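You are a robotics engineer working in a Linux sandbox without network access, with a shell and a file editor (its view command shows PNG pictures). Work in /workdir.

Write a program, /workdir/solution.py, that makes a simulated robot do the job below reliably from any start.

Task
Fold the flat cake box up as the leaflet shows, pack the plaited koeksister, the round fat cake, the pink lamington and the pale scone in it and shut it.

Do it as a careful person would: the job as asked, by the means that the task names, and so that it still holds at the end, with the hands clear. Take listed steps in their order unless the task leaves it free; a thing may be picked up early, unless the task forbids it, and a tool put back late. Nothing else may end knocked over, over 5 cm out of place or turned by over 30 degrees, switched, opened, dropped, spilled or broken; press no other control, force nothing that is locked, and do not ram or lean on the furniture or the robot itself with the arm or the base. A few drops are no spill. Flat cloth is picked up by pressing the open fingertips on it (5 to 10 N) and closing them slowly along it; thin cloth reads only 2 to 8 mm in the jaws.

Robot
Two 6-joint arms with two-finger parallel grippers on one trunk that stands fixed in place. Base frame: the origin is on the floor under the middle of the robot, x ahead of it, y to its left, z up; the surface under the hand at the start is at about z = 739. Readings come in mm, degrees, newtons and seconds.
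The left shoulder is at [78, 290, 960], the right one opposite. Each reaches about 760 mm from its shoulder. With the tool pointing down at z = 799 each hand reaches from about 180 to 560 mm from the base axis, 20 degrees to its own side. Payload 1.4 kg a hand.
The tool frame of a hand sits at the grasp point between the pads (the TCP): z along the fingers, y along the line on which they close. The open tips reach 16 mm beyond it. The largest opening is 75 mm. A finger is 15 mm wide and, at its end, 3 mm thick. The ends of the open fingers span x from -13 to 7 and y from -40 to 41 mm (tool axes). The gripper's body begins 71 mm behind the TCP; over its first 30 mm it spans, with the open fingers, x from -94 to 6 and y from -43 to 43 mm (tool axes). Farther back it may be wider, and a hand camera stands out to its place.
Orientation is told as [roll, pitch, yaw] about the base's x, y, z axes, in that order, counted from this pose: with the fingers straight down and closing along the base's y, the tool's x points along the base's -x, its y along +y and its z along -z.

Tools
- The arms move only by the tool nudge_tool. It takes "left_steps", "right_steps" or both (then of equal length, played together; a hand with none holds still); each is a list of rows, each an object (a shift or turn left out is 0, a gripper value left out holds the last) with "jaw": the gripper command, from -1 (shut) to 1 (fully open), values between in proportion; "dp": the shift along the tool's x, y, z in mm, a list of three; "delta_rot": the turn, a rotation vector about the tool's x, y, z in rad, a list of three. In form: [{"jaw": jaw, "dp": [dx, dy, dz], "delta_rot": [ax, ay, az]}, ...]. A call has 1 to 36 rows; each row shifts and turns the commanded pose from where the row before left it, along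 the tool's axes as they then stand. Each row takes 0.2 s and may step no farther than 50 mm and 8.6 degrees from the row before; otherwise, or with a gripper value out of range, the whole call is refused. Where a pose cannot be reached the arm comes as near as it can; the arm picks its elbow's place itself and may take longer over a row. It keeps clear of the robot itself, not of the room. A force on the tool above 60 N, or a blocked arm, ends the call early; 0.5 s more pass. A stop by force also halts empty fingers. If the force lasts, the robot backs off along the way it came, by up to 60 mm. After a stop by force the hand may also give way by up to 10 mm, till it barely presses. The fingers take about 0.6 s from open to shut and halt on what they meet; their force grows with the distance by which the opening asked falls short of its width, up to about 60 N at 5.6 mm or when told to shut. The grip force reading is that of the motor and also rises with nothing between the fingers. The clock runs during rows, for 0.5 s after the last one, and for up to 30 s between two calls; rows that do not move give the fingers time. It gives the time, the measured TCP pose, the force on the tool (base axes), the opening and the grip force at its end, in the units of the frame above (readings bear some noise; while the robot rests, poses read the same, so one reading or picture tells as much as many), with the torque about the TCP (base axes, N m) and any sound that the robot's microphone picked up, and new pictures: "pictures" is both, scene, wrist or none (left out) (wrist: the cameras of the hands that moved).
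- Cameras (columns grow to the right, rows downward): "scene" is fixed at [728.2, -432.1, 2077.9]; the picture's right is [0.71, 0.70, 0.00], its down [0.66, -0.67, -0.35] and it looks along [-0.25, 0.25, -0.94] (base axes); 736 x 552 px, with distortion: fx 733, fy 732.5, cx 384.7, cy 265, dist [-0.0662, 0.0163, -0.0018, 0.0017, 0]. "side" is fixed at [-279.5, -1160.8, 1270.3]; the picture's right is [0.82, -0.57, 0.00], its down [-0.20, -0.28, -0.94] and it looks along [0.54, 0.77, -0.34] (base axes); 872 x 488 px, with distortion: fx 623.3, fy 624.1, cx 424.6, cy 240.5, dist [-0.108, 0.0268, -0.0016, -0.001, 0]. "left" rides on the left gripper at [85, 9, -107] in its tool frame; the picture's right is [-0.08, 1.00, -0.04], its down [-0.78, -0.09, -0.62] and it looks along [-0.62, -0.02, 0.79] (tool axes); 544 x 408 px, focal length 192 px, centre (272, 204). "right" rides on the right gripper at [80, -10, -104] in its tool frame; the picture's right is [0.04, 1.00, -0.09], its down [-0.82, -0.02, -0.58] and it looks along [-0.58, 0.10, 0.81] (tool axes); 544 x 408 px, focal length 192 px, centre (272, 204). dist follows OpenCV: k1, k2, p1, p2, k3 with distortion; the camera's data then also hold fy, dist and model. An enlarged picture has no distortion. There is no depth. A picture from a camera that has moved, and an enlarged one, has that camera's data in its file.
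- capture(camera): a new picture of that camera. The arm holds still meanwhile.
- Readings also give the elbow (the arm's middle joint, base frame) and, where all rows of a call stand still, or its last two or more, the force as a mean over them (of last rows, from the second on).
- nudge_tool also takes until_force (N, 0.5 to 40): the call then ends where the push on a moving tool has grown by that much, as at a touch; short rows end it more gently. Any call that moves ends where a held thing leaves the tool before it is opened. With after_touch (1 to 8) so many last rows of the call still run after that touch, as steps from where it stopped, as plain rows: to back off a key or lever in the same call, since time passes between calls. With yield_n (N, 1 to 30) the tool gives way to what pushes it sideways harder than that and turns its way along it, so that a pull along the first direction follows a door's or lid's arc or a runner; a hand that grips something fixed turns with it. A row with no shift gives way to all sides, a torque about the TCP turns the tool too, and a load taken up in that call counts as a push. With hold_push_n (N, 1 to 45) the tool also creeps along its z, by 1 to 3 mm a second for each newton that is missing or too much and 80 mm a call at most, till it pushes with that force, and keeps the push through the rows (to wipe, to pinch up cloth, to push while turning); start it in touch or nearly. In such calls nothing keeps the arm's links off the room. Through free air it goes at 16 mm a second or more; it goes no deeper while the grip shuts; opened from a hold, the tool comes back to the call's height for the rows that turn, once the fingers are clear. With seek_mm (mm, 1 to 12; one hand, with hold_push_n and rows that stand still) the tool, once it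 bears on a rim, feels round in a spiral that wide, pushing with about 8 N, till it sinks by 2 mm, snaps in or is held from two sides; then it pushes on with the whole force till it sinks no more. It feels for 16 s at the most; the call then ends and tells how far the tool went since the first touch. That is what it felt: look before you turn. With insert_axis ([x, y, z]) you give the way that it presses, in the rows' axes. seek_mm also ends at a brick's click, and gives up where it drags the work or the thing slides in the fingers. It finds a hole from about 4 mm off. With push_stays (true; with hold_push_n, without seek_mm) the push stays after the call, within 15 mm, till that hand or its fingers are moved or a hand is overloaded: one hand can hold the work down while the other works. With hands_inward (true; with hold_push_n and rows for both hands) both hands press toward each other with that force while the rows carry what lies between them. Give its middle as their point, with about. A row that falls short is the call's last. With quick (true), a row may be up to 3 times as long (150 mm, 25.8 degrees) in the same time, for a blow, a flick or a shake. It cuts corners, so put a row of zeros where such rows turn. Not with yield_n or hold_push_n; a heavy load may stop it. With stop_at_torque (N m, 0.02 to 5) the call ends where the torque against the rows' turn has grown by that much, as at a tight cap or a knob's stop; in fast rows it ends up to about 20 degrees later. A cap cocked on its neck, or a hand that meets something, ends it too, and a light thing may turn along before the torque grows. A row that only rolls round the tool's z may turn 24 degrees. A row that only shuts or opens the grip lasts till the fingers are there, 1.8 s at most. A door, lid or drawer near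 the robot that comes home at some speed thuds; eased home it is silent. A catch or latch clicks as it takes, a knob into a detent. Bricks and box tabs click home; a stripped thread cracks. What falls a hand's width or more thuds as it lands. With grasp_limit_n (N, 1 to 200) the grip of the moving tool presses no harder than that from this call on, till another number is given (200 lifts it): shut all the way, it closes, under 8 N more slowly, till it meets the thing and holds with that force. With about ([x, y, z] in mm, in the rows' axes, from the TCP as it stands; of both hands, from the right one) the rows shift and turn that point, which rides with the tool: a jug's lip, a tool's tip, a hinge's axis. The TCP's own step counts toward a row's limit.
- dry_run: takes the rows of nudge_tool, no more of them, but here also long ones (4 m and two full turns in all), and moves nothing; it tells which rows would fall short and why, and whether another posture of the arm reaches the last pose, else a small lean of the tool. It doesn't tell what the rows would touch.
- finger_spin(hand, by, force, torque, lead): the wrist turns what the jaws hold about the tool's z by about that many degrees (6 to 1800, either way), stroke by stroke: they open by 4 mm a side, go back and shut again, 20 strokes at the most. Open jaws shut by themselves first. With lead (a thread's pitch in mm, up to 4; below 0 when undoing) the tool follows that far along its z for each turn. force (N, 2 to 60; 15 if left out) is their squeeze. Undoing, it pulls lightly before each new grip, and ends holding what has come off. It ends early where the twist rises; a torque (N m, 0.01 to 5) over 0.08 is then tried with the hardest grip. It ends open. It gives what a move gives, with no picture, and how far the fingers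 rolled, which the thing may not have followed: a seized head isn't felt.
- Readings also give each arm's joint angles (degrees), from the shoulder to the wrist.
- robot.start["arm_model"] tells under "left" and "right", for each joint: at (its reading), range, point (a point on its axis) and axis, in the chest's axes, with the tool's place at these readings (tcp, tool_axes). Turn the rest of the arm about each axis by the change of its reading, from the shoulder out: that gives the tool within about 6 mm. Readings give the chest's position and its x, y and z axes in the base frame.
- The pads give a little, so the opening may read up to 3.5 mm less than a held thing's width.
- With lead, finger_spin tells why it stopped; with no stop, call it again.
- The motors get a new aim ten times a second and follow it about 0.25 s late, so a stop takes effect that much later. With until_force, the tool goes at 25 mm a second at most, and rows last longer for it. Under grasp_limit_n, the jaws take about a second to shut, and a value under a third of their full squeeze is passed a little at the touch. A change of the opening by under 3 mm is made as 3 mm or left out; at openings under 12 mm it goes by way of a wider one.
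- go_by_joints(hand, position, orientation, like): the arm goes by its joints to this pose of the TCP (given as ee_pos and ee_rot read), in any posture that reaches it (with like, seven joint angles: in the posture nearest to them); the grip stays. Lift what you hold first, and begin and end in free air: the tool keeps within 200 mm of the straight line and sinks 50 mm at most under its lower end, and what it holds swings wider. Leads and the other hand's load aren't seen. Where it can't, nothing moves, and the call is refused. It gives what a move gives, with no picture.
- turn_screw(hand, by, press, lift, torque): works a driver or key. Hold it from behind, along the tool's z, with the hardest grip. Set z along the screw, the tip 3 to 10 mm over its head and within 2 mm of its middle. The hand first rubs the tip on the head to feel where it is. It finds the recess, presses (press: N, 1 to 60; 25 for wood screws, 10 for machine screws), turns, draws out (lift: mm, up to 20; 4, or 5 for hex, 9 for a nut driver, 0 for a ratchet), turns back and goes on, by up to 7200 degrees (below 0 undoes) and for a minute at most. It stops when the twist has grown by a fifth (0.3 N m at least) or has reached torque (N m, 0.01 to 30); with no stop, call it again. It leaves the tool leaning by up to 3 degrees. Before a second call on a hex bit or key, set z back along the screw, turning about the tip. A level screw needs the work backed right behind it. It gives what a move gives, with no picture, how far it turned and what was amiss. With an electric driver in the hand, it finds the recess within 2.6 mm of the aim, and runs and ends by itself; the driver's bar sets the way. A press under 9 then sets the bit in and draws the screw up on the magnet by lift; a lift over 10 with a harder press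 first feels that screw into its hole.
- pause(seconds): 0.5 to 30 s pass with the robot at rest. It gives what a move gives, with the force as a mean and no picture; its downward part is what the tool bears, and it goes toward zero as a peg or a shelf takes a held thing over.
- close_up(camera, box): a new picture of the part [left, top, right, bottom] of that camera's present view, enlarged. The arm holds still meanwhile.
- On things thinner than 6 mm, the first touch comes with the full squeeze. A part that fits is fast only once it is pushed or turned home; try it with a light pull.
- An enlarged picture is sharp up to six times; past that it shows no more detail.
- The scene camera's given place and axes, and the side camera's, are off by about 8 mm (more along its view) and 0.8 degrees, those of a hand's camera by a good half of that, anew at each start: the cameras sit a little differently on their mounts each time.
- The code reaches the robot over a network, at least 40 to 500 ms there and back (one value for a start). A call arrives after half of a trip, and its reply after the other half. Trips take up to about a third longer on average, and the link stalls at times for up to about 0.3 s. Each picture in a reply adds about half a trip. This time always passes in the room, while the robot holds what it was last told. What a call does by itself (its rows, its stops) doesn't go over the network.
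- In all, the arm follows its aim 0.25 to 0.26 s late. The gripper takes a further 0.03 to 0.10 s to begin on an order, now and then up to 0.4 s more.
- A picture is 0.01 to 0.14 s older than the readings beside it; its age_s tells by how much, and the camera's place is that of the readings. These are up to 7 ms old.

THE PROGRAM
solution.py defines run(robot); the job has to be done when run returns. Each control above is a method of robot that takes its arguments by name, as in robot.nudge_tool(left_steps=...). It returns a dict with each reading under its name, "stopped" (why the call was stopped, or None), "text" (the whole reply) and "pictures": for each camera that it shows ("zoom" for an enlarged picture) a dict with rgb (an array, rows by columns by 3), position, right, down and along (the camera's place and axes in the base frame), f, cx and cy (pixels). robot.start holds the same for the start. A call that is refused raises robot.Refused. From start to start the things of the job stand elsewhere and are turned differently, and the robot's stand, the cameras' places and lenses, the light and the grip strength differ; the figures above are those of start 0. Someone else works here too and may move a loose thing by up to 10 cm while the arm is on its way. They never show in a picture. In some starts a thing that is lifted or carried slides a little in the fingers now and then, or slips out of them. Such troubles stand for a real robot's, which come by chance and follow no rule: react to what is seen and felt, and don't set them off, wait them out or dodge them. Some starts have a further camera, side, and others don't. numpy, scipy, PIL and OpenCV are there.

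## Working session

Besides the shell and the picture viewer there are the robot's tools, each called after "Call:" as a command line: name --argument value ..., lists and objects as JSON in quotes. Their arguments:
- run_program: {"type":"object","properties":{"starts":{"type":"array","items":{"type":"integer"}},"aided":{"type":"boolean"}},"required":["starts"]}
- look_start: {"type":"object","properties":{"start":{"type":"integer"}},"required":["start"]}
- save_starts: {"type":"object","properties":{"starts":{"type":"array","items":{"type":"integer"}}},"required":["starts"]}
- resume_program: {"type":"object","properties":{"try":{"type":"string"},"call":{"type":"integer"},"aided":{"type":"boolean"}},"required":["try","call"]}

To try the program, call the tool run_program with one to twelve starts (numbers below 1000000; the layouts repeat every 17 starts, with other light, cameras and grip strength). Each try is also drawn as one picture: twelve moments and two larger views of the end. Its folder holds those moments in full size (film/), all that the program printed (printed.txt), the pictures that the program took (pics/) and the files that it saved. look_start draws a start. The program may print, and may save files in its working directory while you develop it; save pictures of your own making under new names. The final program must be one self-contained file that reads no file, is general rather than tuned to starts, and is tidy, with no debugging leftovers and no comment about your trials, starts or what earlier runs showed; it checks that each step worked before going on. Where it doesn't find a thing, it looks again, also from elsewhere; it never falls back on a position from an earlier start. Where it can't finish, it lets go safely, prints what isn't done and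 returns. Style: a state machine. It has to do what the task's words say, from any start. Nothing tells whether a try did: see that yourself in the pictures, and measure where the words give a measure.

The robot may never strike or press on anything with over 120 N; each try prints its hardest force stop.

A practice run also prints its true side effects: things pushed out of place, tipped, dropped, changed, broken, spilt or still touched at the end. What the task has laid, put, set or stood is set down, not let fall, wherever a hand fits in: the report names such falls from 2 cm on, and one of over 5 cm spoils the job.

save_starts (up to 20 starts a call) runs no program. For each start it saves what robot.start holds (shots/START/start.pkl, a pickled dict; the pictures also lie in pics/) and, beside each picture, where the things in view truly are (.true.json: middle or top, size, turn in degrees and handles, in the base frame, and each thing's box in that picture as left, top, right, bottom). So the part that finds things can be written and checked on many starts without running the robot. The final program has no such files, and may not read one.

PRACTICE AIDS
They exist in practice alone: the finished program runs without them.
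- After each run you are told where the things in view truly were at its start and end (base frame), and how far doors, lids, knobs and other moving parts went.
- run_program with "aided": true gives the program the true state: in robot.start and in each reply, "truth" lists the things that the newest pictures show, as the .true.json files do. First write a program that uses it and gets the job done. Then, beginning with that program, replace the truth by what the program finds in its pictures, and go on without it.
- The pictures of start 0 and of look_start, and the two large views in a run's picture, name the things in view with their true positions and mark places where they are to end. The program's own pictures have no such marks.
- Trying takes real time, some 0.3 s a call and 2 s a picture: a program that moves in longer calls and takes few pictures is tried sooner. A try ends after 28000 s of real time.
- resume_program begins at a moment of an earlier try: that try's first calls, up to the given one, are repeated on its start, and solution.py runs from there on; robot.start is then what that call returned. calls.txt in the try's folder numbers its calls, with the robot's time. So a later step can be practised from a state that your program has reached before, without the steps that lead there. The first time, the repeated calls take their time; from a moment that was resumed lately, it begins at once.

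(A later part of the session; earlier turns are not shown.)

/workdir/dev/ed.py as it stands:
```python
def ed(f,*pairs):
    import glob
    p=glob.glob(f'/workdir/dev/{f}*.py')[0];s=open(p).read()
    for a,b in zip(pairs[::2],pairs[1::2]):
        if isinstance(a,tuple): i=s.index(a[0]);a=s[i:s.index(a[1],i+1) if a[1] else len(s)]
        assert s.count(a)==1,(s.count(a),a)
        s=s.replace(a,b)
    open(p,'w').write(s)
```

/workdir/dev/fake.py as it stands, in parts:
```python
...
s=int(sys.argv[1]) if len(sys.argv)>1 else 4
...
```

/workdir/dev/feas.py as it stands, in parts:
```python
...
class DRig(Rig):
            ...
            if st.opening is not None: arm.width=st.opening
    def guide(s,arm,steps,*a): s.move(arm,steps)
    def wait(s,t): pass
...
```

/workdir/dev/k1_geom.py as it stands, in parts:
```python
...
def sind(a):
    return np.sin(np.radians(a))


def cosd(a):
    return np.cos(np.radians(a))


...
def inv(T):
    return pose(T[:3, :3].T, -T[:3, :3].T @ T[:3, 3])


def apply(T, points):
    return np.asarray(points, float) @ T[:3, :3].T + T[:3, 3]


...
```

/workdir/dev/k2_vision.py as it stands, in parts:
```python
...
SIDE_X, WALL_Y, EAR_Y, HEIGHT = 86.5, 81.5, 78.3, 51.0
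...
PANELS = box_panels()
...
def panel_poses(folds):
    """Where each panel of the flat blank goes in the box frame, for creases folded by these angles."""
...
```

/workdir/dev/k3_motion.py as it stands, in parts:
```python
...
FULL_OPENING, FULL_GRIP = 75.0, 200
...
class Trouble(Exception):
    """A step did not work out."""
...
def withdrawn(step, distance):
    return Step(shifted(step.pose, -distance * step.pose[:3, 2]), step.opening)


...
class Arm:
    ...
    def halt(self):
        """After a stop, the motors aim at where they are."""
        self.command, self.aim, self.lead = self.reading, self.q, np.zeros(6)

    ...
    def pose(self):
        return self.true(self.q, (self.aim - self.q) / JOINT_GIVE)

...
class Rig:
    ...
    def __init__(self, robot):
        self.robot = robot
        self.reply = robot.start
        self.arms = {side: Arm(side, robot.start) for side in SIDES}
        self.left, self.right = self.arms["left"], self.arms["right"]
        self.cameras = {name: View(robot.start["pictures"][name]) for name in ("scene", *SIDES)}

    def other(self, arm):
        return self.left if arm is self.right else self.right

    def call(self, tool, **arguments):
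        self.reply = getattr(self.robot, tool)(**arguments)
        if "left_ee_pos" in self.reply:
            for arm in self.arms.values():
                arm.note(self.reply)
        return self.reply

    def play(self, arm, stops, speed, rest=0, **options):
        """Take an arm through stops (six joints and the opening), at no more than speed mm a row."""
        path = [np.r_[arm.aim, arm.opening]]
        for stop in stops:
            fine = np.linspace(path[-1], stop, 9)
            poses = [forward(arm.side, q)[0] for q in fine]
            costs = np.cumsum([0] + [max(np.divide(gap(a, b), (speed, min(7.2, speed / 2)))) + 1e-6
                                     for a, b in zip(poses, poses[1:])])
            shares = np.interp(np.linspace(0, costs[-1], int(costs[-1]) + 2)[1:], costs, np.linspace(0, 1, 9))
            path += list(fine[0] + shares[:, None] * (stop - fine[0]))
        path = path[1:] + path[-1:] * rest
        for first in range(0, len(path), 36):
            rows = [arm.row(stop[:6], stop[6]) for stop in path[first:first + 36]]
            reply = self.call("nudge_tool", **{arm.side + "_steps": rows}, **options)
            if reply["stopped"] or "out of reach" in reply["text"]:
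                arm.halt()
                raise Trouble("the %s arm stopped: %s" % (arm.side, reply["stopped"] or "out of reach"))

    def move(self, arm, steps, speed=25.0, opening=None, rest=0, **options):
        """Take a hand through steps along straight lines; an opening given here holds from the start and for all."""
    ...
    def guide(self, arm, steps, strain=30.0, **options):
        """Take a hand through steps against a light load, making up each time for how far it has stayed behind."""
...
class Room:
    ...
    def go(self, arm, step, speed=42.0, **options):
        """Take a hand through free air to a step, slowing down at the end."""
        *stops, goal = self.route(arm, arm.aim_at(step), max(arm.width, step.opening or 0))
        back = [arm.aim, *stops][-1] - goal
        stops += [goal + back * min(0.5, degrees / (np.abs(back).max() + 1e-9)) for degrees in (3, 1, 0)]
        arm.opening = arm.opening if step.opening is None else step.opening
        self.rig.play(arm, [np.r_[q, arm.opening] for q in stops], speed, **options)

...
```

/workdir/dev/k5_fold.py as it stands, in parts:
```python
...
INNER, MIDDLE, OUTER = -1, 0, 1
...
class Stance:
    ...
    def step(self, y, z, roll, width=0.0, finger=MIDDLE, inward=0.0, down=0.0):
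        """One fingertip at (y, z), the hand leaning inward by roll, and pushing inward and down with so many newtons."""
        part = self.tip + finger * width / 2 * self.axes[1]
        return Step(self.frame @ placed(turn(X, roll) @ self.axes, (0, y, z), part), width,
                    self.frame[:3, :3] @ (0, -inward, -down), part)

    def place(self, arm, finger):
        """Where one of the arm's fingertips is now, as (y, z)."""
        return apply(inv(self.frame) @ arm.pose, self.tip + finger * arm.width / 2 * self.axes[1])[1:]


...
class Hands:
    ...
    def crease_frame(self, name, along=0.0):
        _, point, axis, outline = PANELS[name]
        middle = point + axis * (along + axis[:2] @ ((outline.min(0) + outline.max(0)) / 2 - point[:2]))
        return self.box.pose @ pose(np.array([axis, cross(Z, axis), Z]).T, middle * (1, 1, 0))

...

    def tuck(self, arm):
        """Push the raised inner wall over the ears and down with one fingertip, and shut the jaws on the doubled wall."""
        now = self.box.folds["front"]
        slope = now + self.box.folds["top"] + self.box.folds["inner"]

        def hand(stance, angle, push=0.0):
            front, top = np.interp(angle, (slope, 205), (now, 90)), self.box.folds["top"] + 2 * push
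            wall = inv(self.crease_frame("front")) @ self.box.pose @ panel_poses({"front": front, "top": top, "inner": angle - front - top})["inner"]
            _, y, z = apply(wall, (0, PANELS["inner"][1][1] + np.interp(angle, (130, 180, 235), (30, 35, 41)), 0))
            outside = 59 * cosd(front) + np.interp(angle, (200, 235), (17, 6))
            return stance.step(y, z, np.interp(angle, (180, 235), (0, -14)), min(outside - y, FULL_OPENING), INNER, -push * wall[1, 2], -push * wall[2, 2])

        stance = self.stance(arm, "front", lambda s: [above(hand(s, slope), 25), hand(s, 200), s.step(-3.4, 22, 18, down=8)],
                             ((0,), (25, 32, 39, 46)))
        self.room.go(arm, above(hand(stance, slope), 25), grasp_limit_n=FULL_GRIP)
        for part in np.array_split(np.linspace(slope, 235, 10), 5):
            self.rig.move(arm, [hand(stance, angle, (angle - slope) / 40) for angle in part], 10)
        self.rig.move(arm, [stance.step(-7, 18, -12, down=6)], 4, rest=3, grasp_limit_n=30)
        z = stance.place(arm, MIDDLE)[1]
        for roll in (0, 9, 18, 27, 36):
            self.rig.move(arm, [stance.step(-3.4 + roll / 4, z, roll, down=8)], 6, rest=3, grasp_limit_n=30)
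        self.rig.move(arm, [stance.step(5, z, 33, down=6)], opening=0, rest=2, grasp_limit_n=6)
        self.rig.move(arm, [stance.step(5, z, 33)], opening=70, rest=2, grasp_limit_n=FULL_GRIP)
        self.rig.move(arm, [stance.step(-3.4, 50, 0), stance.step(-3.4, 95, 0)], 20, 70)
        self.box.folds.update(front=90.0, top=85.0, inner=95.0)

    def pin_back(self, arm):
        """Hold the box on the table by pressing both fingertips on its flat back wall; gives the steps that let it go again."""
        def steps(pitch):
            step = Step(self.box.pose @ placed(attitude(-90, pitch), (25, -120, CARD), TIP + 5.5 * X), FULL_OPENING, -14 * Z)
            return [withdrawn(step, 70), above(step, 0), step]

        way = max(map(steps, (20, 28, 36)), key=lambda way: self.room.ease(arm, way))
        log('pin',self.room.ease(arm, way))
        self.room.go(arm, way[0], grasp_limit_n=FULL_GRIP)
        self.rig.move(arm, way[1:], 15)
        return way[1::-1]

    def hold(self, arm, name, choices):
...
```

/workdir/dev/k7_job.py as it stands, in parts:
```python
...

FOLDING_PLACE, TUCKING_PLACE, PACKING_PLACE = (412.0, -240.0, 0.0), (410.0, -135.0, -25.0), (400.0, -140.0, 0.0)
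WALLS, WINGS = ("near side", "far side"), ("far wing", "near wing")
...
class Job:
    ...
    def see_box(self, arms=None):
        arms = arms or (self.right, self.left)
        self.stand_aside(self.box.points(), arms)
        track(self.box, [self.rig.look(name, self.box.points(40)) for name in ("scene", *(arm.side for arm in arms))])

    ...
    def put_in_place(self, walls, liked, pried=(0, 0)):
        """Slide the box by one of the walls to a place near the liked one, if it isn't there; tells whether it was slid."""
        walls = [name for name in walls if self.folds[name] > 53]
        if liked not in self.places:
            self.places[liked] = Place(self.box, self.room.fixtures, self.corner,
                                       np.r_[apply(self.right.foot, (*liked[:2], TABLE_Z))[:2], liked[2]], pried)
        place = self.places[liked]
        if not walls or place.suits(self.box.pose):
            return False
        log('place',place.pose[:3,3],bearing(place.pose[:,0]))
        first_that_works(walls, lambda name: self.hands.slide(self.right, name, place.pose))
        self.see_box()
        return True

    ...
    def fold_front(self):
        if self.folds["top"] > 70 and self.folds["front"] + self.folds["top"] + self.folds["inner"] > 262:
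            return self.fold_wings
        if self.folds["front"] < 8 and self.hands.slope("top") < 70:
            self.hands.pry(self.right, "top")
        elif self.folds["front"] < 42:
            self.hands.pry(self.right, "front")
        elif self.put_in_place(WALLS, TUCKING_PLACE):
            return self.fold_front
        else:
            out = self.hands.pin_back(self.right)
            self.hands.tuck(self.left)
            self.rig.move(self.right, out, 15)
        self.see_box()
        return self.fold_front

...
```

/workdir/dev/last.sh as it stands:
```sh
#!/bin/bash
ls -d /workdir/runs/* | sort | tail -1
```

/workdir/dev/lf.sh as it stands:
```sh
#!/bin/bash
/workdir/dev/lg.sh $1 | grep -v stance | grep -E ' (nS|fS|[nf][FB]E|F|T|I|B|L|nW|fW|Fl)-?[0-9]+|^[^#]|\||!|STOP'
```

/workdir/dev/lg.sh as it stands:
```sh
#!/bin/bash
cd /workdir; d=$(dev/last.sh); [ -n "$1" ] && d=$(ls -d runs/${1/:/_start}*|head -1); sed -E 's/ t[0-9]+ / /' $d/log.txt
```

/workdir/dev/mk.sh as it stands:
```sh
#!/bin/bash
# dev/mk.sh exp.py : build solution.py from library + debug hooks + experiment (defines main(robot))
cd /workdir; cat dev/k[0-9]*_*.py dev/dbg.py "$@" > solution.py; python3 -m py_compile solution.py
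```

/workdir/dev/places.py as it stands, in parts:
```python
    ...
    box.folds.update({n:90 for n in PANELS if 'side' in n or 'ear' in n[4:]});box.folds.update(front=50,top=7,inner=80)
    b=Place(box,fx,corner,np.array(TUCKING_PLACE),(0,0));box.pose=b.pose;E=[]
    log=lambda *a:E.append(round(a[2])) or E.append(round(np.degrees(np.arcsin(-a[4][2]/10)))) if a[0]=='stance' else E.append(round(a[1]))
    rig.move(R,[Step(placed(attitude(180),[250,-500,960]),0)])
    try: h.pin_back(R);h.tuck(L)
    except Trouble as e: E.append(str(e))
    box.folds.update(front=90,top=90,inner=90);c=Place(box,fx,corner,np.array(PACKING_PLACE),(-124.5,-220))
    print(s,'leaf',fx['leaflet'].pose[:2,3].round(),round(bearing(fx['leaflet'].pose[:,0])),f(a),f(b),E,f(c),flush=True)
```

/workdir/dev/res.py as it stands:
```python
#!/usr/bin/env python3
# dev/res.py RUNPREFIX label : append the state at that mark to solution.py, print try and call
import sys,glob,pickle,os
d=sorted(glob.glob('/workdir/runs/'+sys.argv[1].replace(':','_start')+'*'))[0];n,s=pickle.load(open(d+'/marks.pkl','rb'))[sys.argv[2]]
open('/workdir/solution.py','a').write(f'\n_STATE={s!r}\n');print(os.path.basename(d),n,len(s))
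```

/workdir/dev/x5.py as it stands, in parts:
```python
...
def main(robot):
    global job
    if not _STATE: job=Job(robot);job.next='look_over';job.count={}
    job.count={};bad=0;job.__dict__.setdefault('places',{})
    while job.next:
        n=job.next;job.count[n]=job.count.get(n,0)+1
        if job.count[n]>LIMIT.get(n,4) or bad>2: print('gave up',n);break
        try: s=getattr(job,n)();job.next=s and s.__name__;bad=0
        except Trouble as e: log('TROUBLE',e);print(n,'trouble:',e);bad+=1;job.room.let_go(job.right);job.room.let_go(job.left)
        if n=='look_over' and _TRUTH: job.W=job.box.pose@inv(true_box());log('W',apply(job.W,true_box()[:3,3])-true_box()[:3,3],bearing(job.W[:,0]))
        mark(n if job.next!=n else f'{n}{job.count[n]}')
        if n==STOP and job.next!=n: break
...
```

```bash
cd /workdir
python3 - <<'E'
exec(open('/workdir/dev/ed.py').read())
ed('k3',"                arm.halt()\n                raise","                for halted in self.arms.values() if reply[\"stopped\"] else [arm]:\n                    halted.halt()\n                raise",
"        if \"left_ee_pos\" in self.reply:\n","        self.clicks += sum(line.count(\"click\") for line in self.reply[\"text\"].splitlines() if line.startswith(\"heard\"))\n        if \"left_ee_pos\" in self.reply:\n",
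"        self.reply = robot.start\n","        self.reply, self.clicks = robot.start, 0\n")
ed('k5',('    def tuck(self, arm):','    def pin_back'),'''    def tuck(self, arm):
        """Push the front wall upright with one fingertip and the inner wall down with the other, shut the jaws on the
        doubled wall, and roll them so that its tabs slip into the slots."""
        now, top, inner = (self.box.folds[name] for name in ("front", "top", "inner"))

        def hand(stance, front, more, off):
            walls = panel_poses({"front": front, "top": top, "inner": inner + more})
            frame = inv(self.crease_frame("front")) @ self.box.pose
            tip = apply(frame @ walls["inner"], (0, PANELS["inner"][1][1] + 34 + more / 8, -off))[1:]
            roll = np.interp(front + more, (50, 90, 150), (-55, -26, -14))
            outside = [apply(frame @ walls["front"], (0, WALL_Y + u, -off - 1))[1:] - tip for u in range(5, 56)]
            across, down = np.array(outside) @ (cosd(roll), sind(roll)), np.array(outside) @ (sind(roll), -cosd(roll))
            return stance.step(*tip, roll, across[down <= max(0, down.min())].max(), INNER, 1.5 * (off == 0), more / 25)

        rest = 235 - 90 - top - inner
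        stance = self.stance(arm, "front", lambda s: [withdrawn(hand(s, now, 0, 7), 30), hand(s, 90, 0, 0), hand(s, 90, rest, 0),
                                                      s.step(5, 22, 36, 22, down=8)], ((0,), (25, 32, 39, 46)))
        self.room.go(arm, withdrawn(hand(stance, now, 0, 7), 30), grasp_limit_n=FULL_GRIP)
        self.rig.move(arm, [hand(stance, now, 0, 7)], 15)
        for front in np.linspace(now, 90, 4)[1:]:
            self.rig.move(arm, [hand(stance, front, 0, 3 * (front < 89))], 8, grasp_limit_n=12)
        for more in np.linspace(0, rest, 5)[1:]:
            self.rig.move(arm, [hand(stance, 90, more, 0)], 6, grasp_limit_n=12)
        self.rig.move(arm, [stance.step(-7, 18, -12, down=6)], 4, rest=3, grasp_limit_n=12)
        z, clicks = stance.place(arm, MIDDLE)[1], self.rig.clicks
        if arm.width > 35 or z > 34:
            raise Trouble("the inner wall doesn't go down")
        for roll in (-9, 0, 9, 18, 27, 36, 42):
            self.rig.move(arm, [stance.step(-3.4 + roll / 4, z, roll, down=8)], 6, rest=3, grasp_limit_n=30)
            if self.rig.clicks >= clicks + 2:
                break
        self.rig.move(arm, [stance.step(5, z, roll - 3, down=6)], opening=0, rest=2, grasp_limit_n=6)
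        self.rig.move(arm, [stance.step(5, z, roll - 3)], opening=70, rest=2, grasp_limit_n=FULL_GRIP)
        self.rig.move(arm, [stance.step(-3.4, 50, 0), stance.step(-3.4, 95, 0)], 20, 70)
        if self.rig.clicks > clicks:
            self.box.folds.update(front=90.0, top=80.0, inner=100.0)

''')
ed('x5',"job.__dict__.setdefault('places',{})","job.__dict__.setdefault('places',{});job.rig.__dict__.setdefault('clicks',0)")
E
dev/mk.sh dev/x5.py; python3 dev/res.py 049 fold_front1; timeout 500 python3 dev/fake.py 9 | tail; head -24 /tmp/fake/log.txt; head -5 runs/049_start9/calls.txt; wc -l runs/049_start9/calls.txt
```

```text
049_start9 338 15468
gave up fold_front
pin 27.9
#339 t4 r[23 -156 60] F[-1 -1 0] w75 |412,-132 y-25 F50 T7 I80 nS87 fS92 nFE92 fFE89 nBE88 fBE89
#340 t6 r[-11 -148 -24] F[-1 -1 0] w75
stance front 12.5 [-0.  81.5  0. ] [-8.5  0.  -5.3]
#341 t10 l[-10 136 72] F[0 0 0] w46
#342 t11 l[6 115 56] F[0 0 0] w46
#343 t13 l[7 96 65] F[0 0 0] w42
#344 t14 l[6 82 65] F[0 0 0] w43
#345 t15 l[4 58 60] F[0 0 0] w41
#346 t17 l[0 58 44] F[0 0 0] w42
#347 t18 l[-2 60 32] F[0 0 0] w40
#348 t19 l[-5 62 22] F[0 0 0] w36
#349 t20 l[-7 66 12] F[0 0 0] w29
#350 t23 l[-29 90 -17] F[0 0 0] w0
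#351 t26 l[-36 92 -60] F[0 0 0] w0
#352 t28 l[-36 92 -59] F[0 0 0] w0
#353 t30 l[-33 91 -58] F[0 0 0] w0
#354 t32 l[-29 89 -57] F[0 0 0] w0
#355 t34 l[-25 87 -58] F[0 0 0] w0
#356 t36 l[-21 86 -60] F[0 0 0] w0
#357 t38 l[-19 86 -62] F[0 0 0] w0
#358 t39 l[-12 84 -48] F[0 0 0] w0
#359 t40 l[9 84 -12] F[0 0 0] w70
#360 t43 l[6 78 102] F[0 0 0] w70
1 2.5 s nudge_tool
2 5.2 s nudge_tool
3 5.3 s capture
4 5.6 s close_up
5 8.7 s nudge_tool
376 runs/049_start9/calls.txt
```

Call:
resume_program --try "049_start9" --call 338 --aided true

```text
start 9: the program ran to its end; ended at 809 s after 70 calls; force stops 0; side effects: none; picture: runs/050_start9/film.png
truly, at the start (base frame, mm): flat cake box middle [323.0, -163.0, 738.0], turned 175.0 degrees; plaited koeksister middle [558.0, 93.0, 752.0], turned 124.0 degrees; flat cake box inside top [323.0, -165.0, 740.0], turned 175.0 degrees; round fat cake middle [331.0, 75.0, 754.0], turned -180.0 degrees; pink lamington middle [393.0, 84.0, 755.0], turned 104.0 degrees; pale scone middle [469.0, 88.0, 754.0], turned 149.0 degrees; flat cake box left side middle [434.0, -174.0, 738.0], turned to 0.0 degrees (shut 90.0, open 0.0); flat cake box front wall middle [333.0, -56.0, 738.0], turned to -0.0 degrees (shut 90.0, open 0.0); flat cake box back wall middle [313.0, -270.0, 738.0], turned to -0.0 degrees (shut 90.0, open 0.0); flat cake box left front ear middle [444.0, -67.0, 738.0], turned to -0.0 degrees (shut 90.0, open 0.0); flat cake box left back ear middle [424.0, -280.0, 738.0], turned to 0.0 degrees (shut 90.0, open 0.0); flat cake box wall top middle [336.0, -28.0, 738.0], turned to -0.0 degrees (shut 90.0, open 0.0); flat cake box right side middle [211.0, -153.0, 738.0], turned to 0.0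 degrees (shut 90.0, open 0.0); flat cake box inner wall middle [338.0, 1.0, 738.0], turned to -0.0 degrees (shut 90.0, open 0.0); flat cake box right front ear middle [221.0, -46.0, 738.0], turned to -0.0 degrees (shut 90.0, open 0.0); flat cake box right back ear middle [201.0, -259.0, 738.0], turned to 0.0 degrees (shut 90.0, open 0.0)
truly, at the end (base frame, mm): flat cake box middle [414.0, -167.0, 738.0], turned 153.0 degrees; plaited koeksister middle [558.0, 93.0, 752.0], turned 124.0 degrees; flat cake box inside top [413.0, -168.0, 740.0], turned 153.0 degrees; round fat cake middle [331.0, 75.0, 754.0], turned -180.0 degrees; pink lamington middle [393.0, 84.0, 755.0], turned 104.0 degrees; pale scone middle [469.0, 88.0, 754.0], turned 149.0 degrees; flat cake box inner wall middle [454.0, -87.0, 790.0], turned to 88.4 degrees (shut 90.0, open 0.0); flat cake box back wall middle [366.0, -263.0, 738.0], turned to -0.0 degrees (shut 90.0, open 0.0); flat cake box left back ear middle [430.0, -263.0, 763.0], turned to 89.0 degrees (shut 90.0, open 0.0); flat cake box wall top middle [465.0, -65.0, 782.0], turned to 29.3 degrees (shut 90.0, open 0.0); flat cake box right back ear middle [328.0, -212.0, 763.0], turned to 88.0 degrees (shut 90.0, open 0.0); flat cake box right front ear middle [398.0, -73.0, 763.0], turned to 93.8 degrees (shut 90.0, open 0.0); flat cake box front wall middle [458.0, -80.0, 759.0], turned to 51.9 degrees (shut 90.0, open 0.0); flat cake box lid middle [321.0, -354.0, 738.0], turned to 0.0 degrees (shut 90.0, open 0.0); flat cake box left front ear middle [498.0, -125.0, 763.0], turned to 95.6 degrees (shut 90.0, open 0.0); flat cake box right side middle [337.0, -129.0, 764.0], turned to 91.9 degrees (shut 90.0, open 0.0)
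truly, parts that move: flat cake box left side turns from 90 (shut) to 0 (open) degrees: 0 at the start, 0 to 92 on the way, 92 at the end; flat cake box front wall turns from 90 (shut) to 0 (open) degrees: -0 at the start, -0 to 90.6 on the way, 51.9 at the end; flat cake box back wall turns from 90 (shut) to 0 (open) degrees: -0 at the start, -0.2 to 2.5 on the way, -0 at the end; flat cake box left front ear turns from 90 (shut) to 0 (open) degrees: -0 at the start, -0 to 96.4 on the way, 95.6 at the end; flat cake box left back ear turns from 90 (shut) to 0 (open) degrees: 0 at the start, 0 to 89.1 on the way, 89 at the end; flat cake box wall top turns from 90 (shut) to 0 (open) degrees: -0 at the start, -0 to 60 on the way, 29.3 at the end; flat cake box right side turns from 90 (shut) to 0 (open) degrees: 0 at the start, 0 to 92.1 on the way, 91.9 at the end; flat cake box inner wall turns from 90 (shut) to 0 (open) degrees: -0 at the start, -0 to 135 on the way, 88.4 at the end
fold_front trouble: the inner wall doesn't go down
fold_front trouble: the inner wall doesn't go down
fold_front trouble: the inner wall doesn't go down
gave up fold_front
```

```bash
cd /workdir; dev/lg.sh 050 | cut -c1-130 | head -32;  dev/lf.sh 050 | cut -c1-130 | tail -n +20 | head -130
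```

```text
pin 27.9
#339 r[23 -157 64] F[-1 0 1] w75 |412,-132 y-25 F50 T7 I80 nS87 fS92 nFE92 fFE89 nBE88 fBE89
#340 r[23 -118 6] F[-3 0 17] w75
stance front 12.5 [-0.  81.5  0. ] [-8.5  0.  -5.3]
#341 l[-12 135 72] F[-3 -1 1] w46
#342 l[3 115 59] F[-10 0 4] w46
#343 l[4 99 60] F[-3 1 -1] w43 F53 I82
#344 l[4 88 61] F[2 1 -2] w43 F64 I85
#345 l[5 71 57] F[-3 2 1] w43 |412,-133 y-25 F81 I86
#346 l[6 69 51] F[-7 4 1] w43 F82 I93
#347 l[6 68 42] F[-5 3 2] w40 T9 I107
#348 l[6 69 35] F[-2 2 3] w34 F85 T11 I118 nS88 nFE89
#349 l[7 70 30] F[-4 2 3] w28 g1 F88 T12 I129
#350 l[7 74 26] F[-2 0 8] w19 g9 F90 T22 I135 nS90
#351 l[8 76 25] F[-3 1 10] w13 g26 T38 I130 fFE90
#352 l[7 78 23] F[0 1 6] w8 g26 T56 I123
#353 l[7 77 23] F[-2 4 7] w10 g30 T59 I120
#354 l[6 77 24] F[-4 6 10] w13 g31 |412,-133 y-25 TILT2 B2
#355 l[7 80 23] F[-6 7 11] w19 g33 |412,-133 y-25 TILT1
#356 l[7 81 25] F[-4 6 12] w24 g33 |412,-133 y-25 TILT2
#357 l[7 81 26] F[-3 4 13] w27 g32 B2
#358 l[8 83 23] F[2 0 5] w30 g9 |412,-133 y-25 B-0
#359 l[7 86 30] F[-3 1 0] w70 F52 T30 I88
#360 l[3 79 96] F[5 -2 -2] w70 F50
#361 r[22 -157 66] F[1 0 -1] w75 |413,-132 y-25
#362 r[-5 -299 206] F[1 0 0] w75
#363 l[-273 181 273] F[4 2 6] w74
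== fold_front1 366 cpu 1.0
pin 27.9
#367 r[23 -157 64] F[-2 -2 3] w75
#368 r[22 -119 6] F[-1 -1 17] w75
stance front 12.5 [ 0.  81.5  0. ] [-8.5  0.  -5.3]
#360 l[3 79 96] F[5 -2 -2] w70 F50
#361 r[22 -157 66] F[1 0 -1] w75 |413,-132 y-25
== fold_front1 366 cpu 1.0
pin 27.9
#372 l[4 82 42] F[-8 3 2] w43 F59 T32 I89 nFE93
#373 l[5 75 42] F[-2 4 4] w41 g5 |413,-133 y-25 F69 T27 I94 nFE103
#374 l[5 75 42] F[-3 6 6] w40 g13 T22 I98
#375 l[5 74 42] F[-2 6 8] w40 g12 |413,-133 y-26 F70
#377 l[4 74 43] F[-4 7 8] w40 g12 |414,-134 y-26 F72 T21 fFE89
#378 l[6 71 46] F[-6 5 16] w40 g11 F75 T16 I103 nFE105
TROUBLE the inner wall doesn't go down
#379 r[20 -134 72] F[1 1 -1] w75 |417,-138 y-26 nS92
#380 l[-16 89 107] F[0 0 -2] w65 |413,-147 y-26 F52 T30 I88 nFE94
== fold_front2 380 cpu 1.2
pin 27.9
#386 l[-3 91 42] F[-7 2 1] w45 F53 T33
#387 l[-2 79 44] F[-1 3 3] w40 g8 F65 T24 I97 fFE96
#389 l[-2 79 43] F[-4 4 5] w40 g8 T23 I98
#391 l[-2 78 44] F[-3 4 9] w40 g7 |414,-147 y-26 F66 T21 I99
#392 l[-1 76 47] F[-8 3 15] w41 g8 F69 T16 I105 fFE96
TROUBLE the inner wall doesn't go down
#393 r[14 -122 72] F[-4 -2 -1] w75 |416,-149 y-26
#394 l[-23 92 109] F[-1 0 -2] w66 |414,-157 y-26 F52 T28 I88
== fold_front3 394 cpu 1.5
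pin 27.9
#400 l[-9 101 43] F[-8 2 1] w42 T32
#401 l[-7 84 45] F[0 1 0] w40 F62
#403 l[-7 83 46] F[-3 3 5] w37 g8 F64 T22 I99
#406 l[-7 81 49] F[-5 3 16] w37 g10 |414,-158 y-27 F66 T18 I103
TROUBLE the inner wall doesn't go down
#407 r[10 -113 72] F[-1 1 -1] w75 |416,-159 y-27
#408 l[-28 99 110] F[-1 0 -3] w62 |414,-167 y-27 F52 T29 I88
== fold_front4 408 cpu 1.8
== end 408 cpu 1.8
```

```bash
cd /workdir
python3 - <<'E'
exec(open('/workdir/dev/ed.py').read())
ed('k5',('    def tuck(self, arm):','    def pin_back'),'''    def tuck(self, arm):
        """Push the front wall upright with one fingertip and the inner wall down with the other, and shut the jaws on the
        doubled wall; gives the steps that let it go again."""
        now, top, inner = (self.box.folds[name] for name in ("front", "top", "inner"))

        def hand(stance, front, more, over=0.0, off=0.0):
            walls = panel_poses({"front": front, "top": top, "inner": inner + more})
            frame = inv(self.crease_frame("front")) @ self.box.pose
            tip = apply(frame @ walls["inner"], (0, PANELS["inner"][1][1] + 35 + more / 10, -over))[1:]
            roll = np.interp(front + more, (50, 90, 150), (-58, -30, -16))
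            outside = np.array([apply(frame @ walls["front"], (0, WALL_Y + u, -off - 1))[1:] - tip for u in range(5, 56)])
            across, down = outside @ (cosd(roll), sind(roll)), outside @ (sind(roll), -cosd(roll))
            return stance.step(*tip, roll, across[down <= max(0, down.min())].max(), INNER)

        rest = 145 - top - inner
        stance = self.stance(arm, "front", lambda s: [withdrawn(hand(s, now, 0, 9, 8), 30), hand(s, 90, 0), s.step(-4, 20, -9, 9, down=6),
                                                      s.step(8, 80, -20, 50)], ((-25,), (25, 32, 39, 46)))
        self.room.go(arm, withdrawn(hand(stance, now, 0, 9, 8), 30), grasp_limit_n=FULL_GRIP)
        self.rig.guide(arm, [withdrawn(hand(stance, now, 0, 9, 8), 15), hand(stance, now, 0, 9, 6)]
                       + [hand(stance, front, 0, 7) for front in (*np.linspace(now, 90, 4)[1:], 90)]
                       + [hand(stance, 90, more) for more in np.linspace(0, rest, 4)], grasp_limit_n=12)
        self.rig.move(arm, [stance.step(-7, 18, -12, down=6)], 4, rest=3, grasp_limit_n=12)
        z = stance.place(arm, MIDDLE)[1]
        if arm.width > 35 or z > 34:
            raise Trouble("the inner wall doesn't go down")
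        self.rig.move(arm, [stance.step(-5, z, -9, down=6)], 6, rest=3, grasp_limit_n=30)
        return [stance.step(-4, z, -9, 50)] * 3 + [stance.step(8, 80, -20, 50)]

    def press_ridge(self, arm):
        """While the other hand holds the doubled wall lightly, press on its ridge till both tabs click into their slots."""
        def steps(stance):
            return [stance.step(5, HEIGHT + z, 52) for z in (25, 10, 1)]

        stance = self.stance(arm, "front", lambda s: steps(s) + [s.step(5, HEIGHT, 52, down=30)], ((35, 50), (20, 10, 30)))
        self.room.go(arm, steps(stance)[0], grasp_limit_n=FULL_GRIP)
        self.rig.move(arm, steps(stance)[1:], 10)
        self.rig.move(self.rig.other(arm), [], opening=0, rest=2, grasp_limit_n=8)
        clicks = self.rig.clicks
        for down in (12, 20, 28, 36):
            self.rig.move(arm, [stance.step(5, HEIGHT, 52, down=down)], 10, rest=2)
            if self.rig.clicks >= clicks + 2:
                self.box.folds.update(front=90.0, top=85.0, inner=95.0)
                break
        self.rig.move(arm, steps(stance)[::-1], 15)

''')
ed('k7','FOLDING_PLACE, TUCKING_PLACE, PACKING_PLACE = (412.0, -240.0, 0.0), (410.0, -135.0, -25.0), (400.0, -140.0, 0.0)','FOLDING_PLACE, PACKING_PLACE = (412.0, -240.0, 0.0), (402.0, -135.0, -2.0)',
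'self.put_in_place(WALLS, TUCKING_PLACE)','self.put_in_place(WALLS, PACKING_PLACE, (-124.5, -220))',
('            out = self.hands.pin_back','        self.see_box()\n        return self.fold_front'),'''            unpin = self.hands.pin_back(self.right)
            out = self.hands.tuck(self.left)
            self.rig.move(self.right, unpin, 15)
            self.folds.update(front=90.0, top=55.0, inner=120.0)
            self.hands.press_ridge(self.right)
            self.rig.move(self.left, out, grasp_limit_n=FULL_GRIP)
''')
ed('places','TUCKING_PLACE),(0,0)','PACKING_PLACE),(-124.5,-220)','h.tuck(L)','h.tuck(L);box.folds.update(front=90,top=55,inner=120);h.press_ridge(R)')
ed('feas','def guide(s,arm,steps,*a)','def guide(s,arm,steps,*a,**k)')
E
python3 dev/places.py | cut -d']' -f3-; dev/mk.sh dev/x5.py; python3 dev/res.py 049 fold_front1; timeout 500 python3 dev/fake.py 9 | tail
```

```text
 [ 402 -135   -2] [21, 7, 25, -1, 10] [ 402 -135   -2]
 [ 402 -135   -2] [21, 7, 25, -1, 10] [ 402 -135   -2]
 [ 408 -135    0] [21, 7, 25, -1, 10] [ 408 -135    0]
 [ 413 -153   -4] [21, 7, 25, -1, 10] [ 413 -153   -4]
 [ 402 -135   -2] [21, 7, 25, -1, 10] [ 402 -135   -2]
 [ 402 -189   -2] [15, 7, 25, -1, 10] [ 402 -189   -2]
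 [ 402 -135   -2] [21, 7, 25, -1, 10] [ 402 -135   -2]
 [ 402 -135    0] [21, 7, 25, -1, 10] [ 402 -135    0]
 [ 413 -135   -4] [21, 7, 25, -1, 10] [ 413 -135   -4]
 [ 402 -135   -2] [21, 7, 25, -1, 10] [ 402 -135   -2]
 [ 402 -135    0] [21, 7, 25, -1, 10] [ 402 -135    0]
 [ 402 -135   -2] [21, 7, 25, -1, 10] [ 402 -135   -2]
 [ 424 -135    0] [21, 7, 25, -1, 10] [ 424 -135    0]
 [ 402 -135   -2] [21, 7, 25, -1, 10] [ 402 -135   -2]
 [ 402 -117    0] [21, 7, 25, -1, 10] [ 402 -117    0]
 [ 402 -135    0] [21, 7, 25, -1, 10] [ 402 -135    0]
 [ 402 -135   -2] [21, 7, 25, -1, 10] [ 402 -135   -2]
049_start9 338 15468
gave up fold_front
```

```bash
cd /workdir; ls; ls dev; wc -l dev/k*.py dev/x5.py dev/dbg.py
```

```text
__pycache__
dev
pics
runs
shots
solution.py
start0
cal.pkl
dbg.py
e8.py
ed.py
fake.py
feas.py
k1_geom.py
k2_vision.py
k3_motion.py
k4_scene.py
k5_fold.py
k6_cakes.py
k7_job.py
last.sh
lf.sh
lg.sh
ll.sh
mk.sh
mont.py
off.py
old
places.py
res.py
x4.py
x5.py
  192 dev/k1_geom.py
  284 dev/k2_vision.py
  338 dev/k3_motion.py
  191 dev/k4_scene.py
  338 dev/k5_fold.py
  153 dev/k6_cakes.py
  242 dev/k7_job.py
   18 dev/x5.py
   71 dev/dbg.py
 1827 total
```

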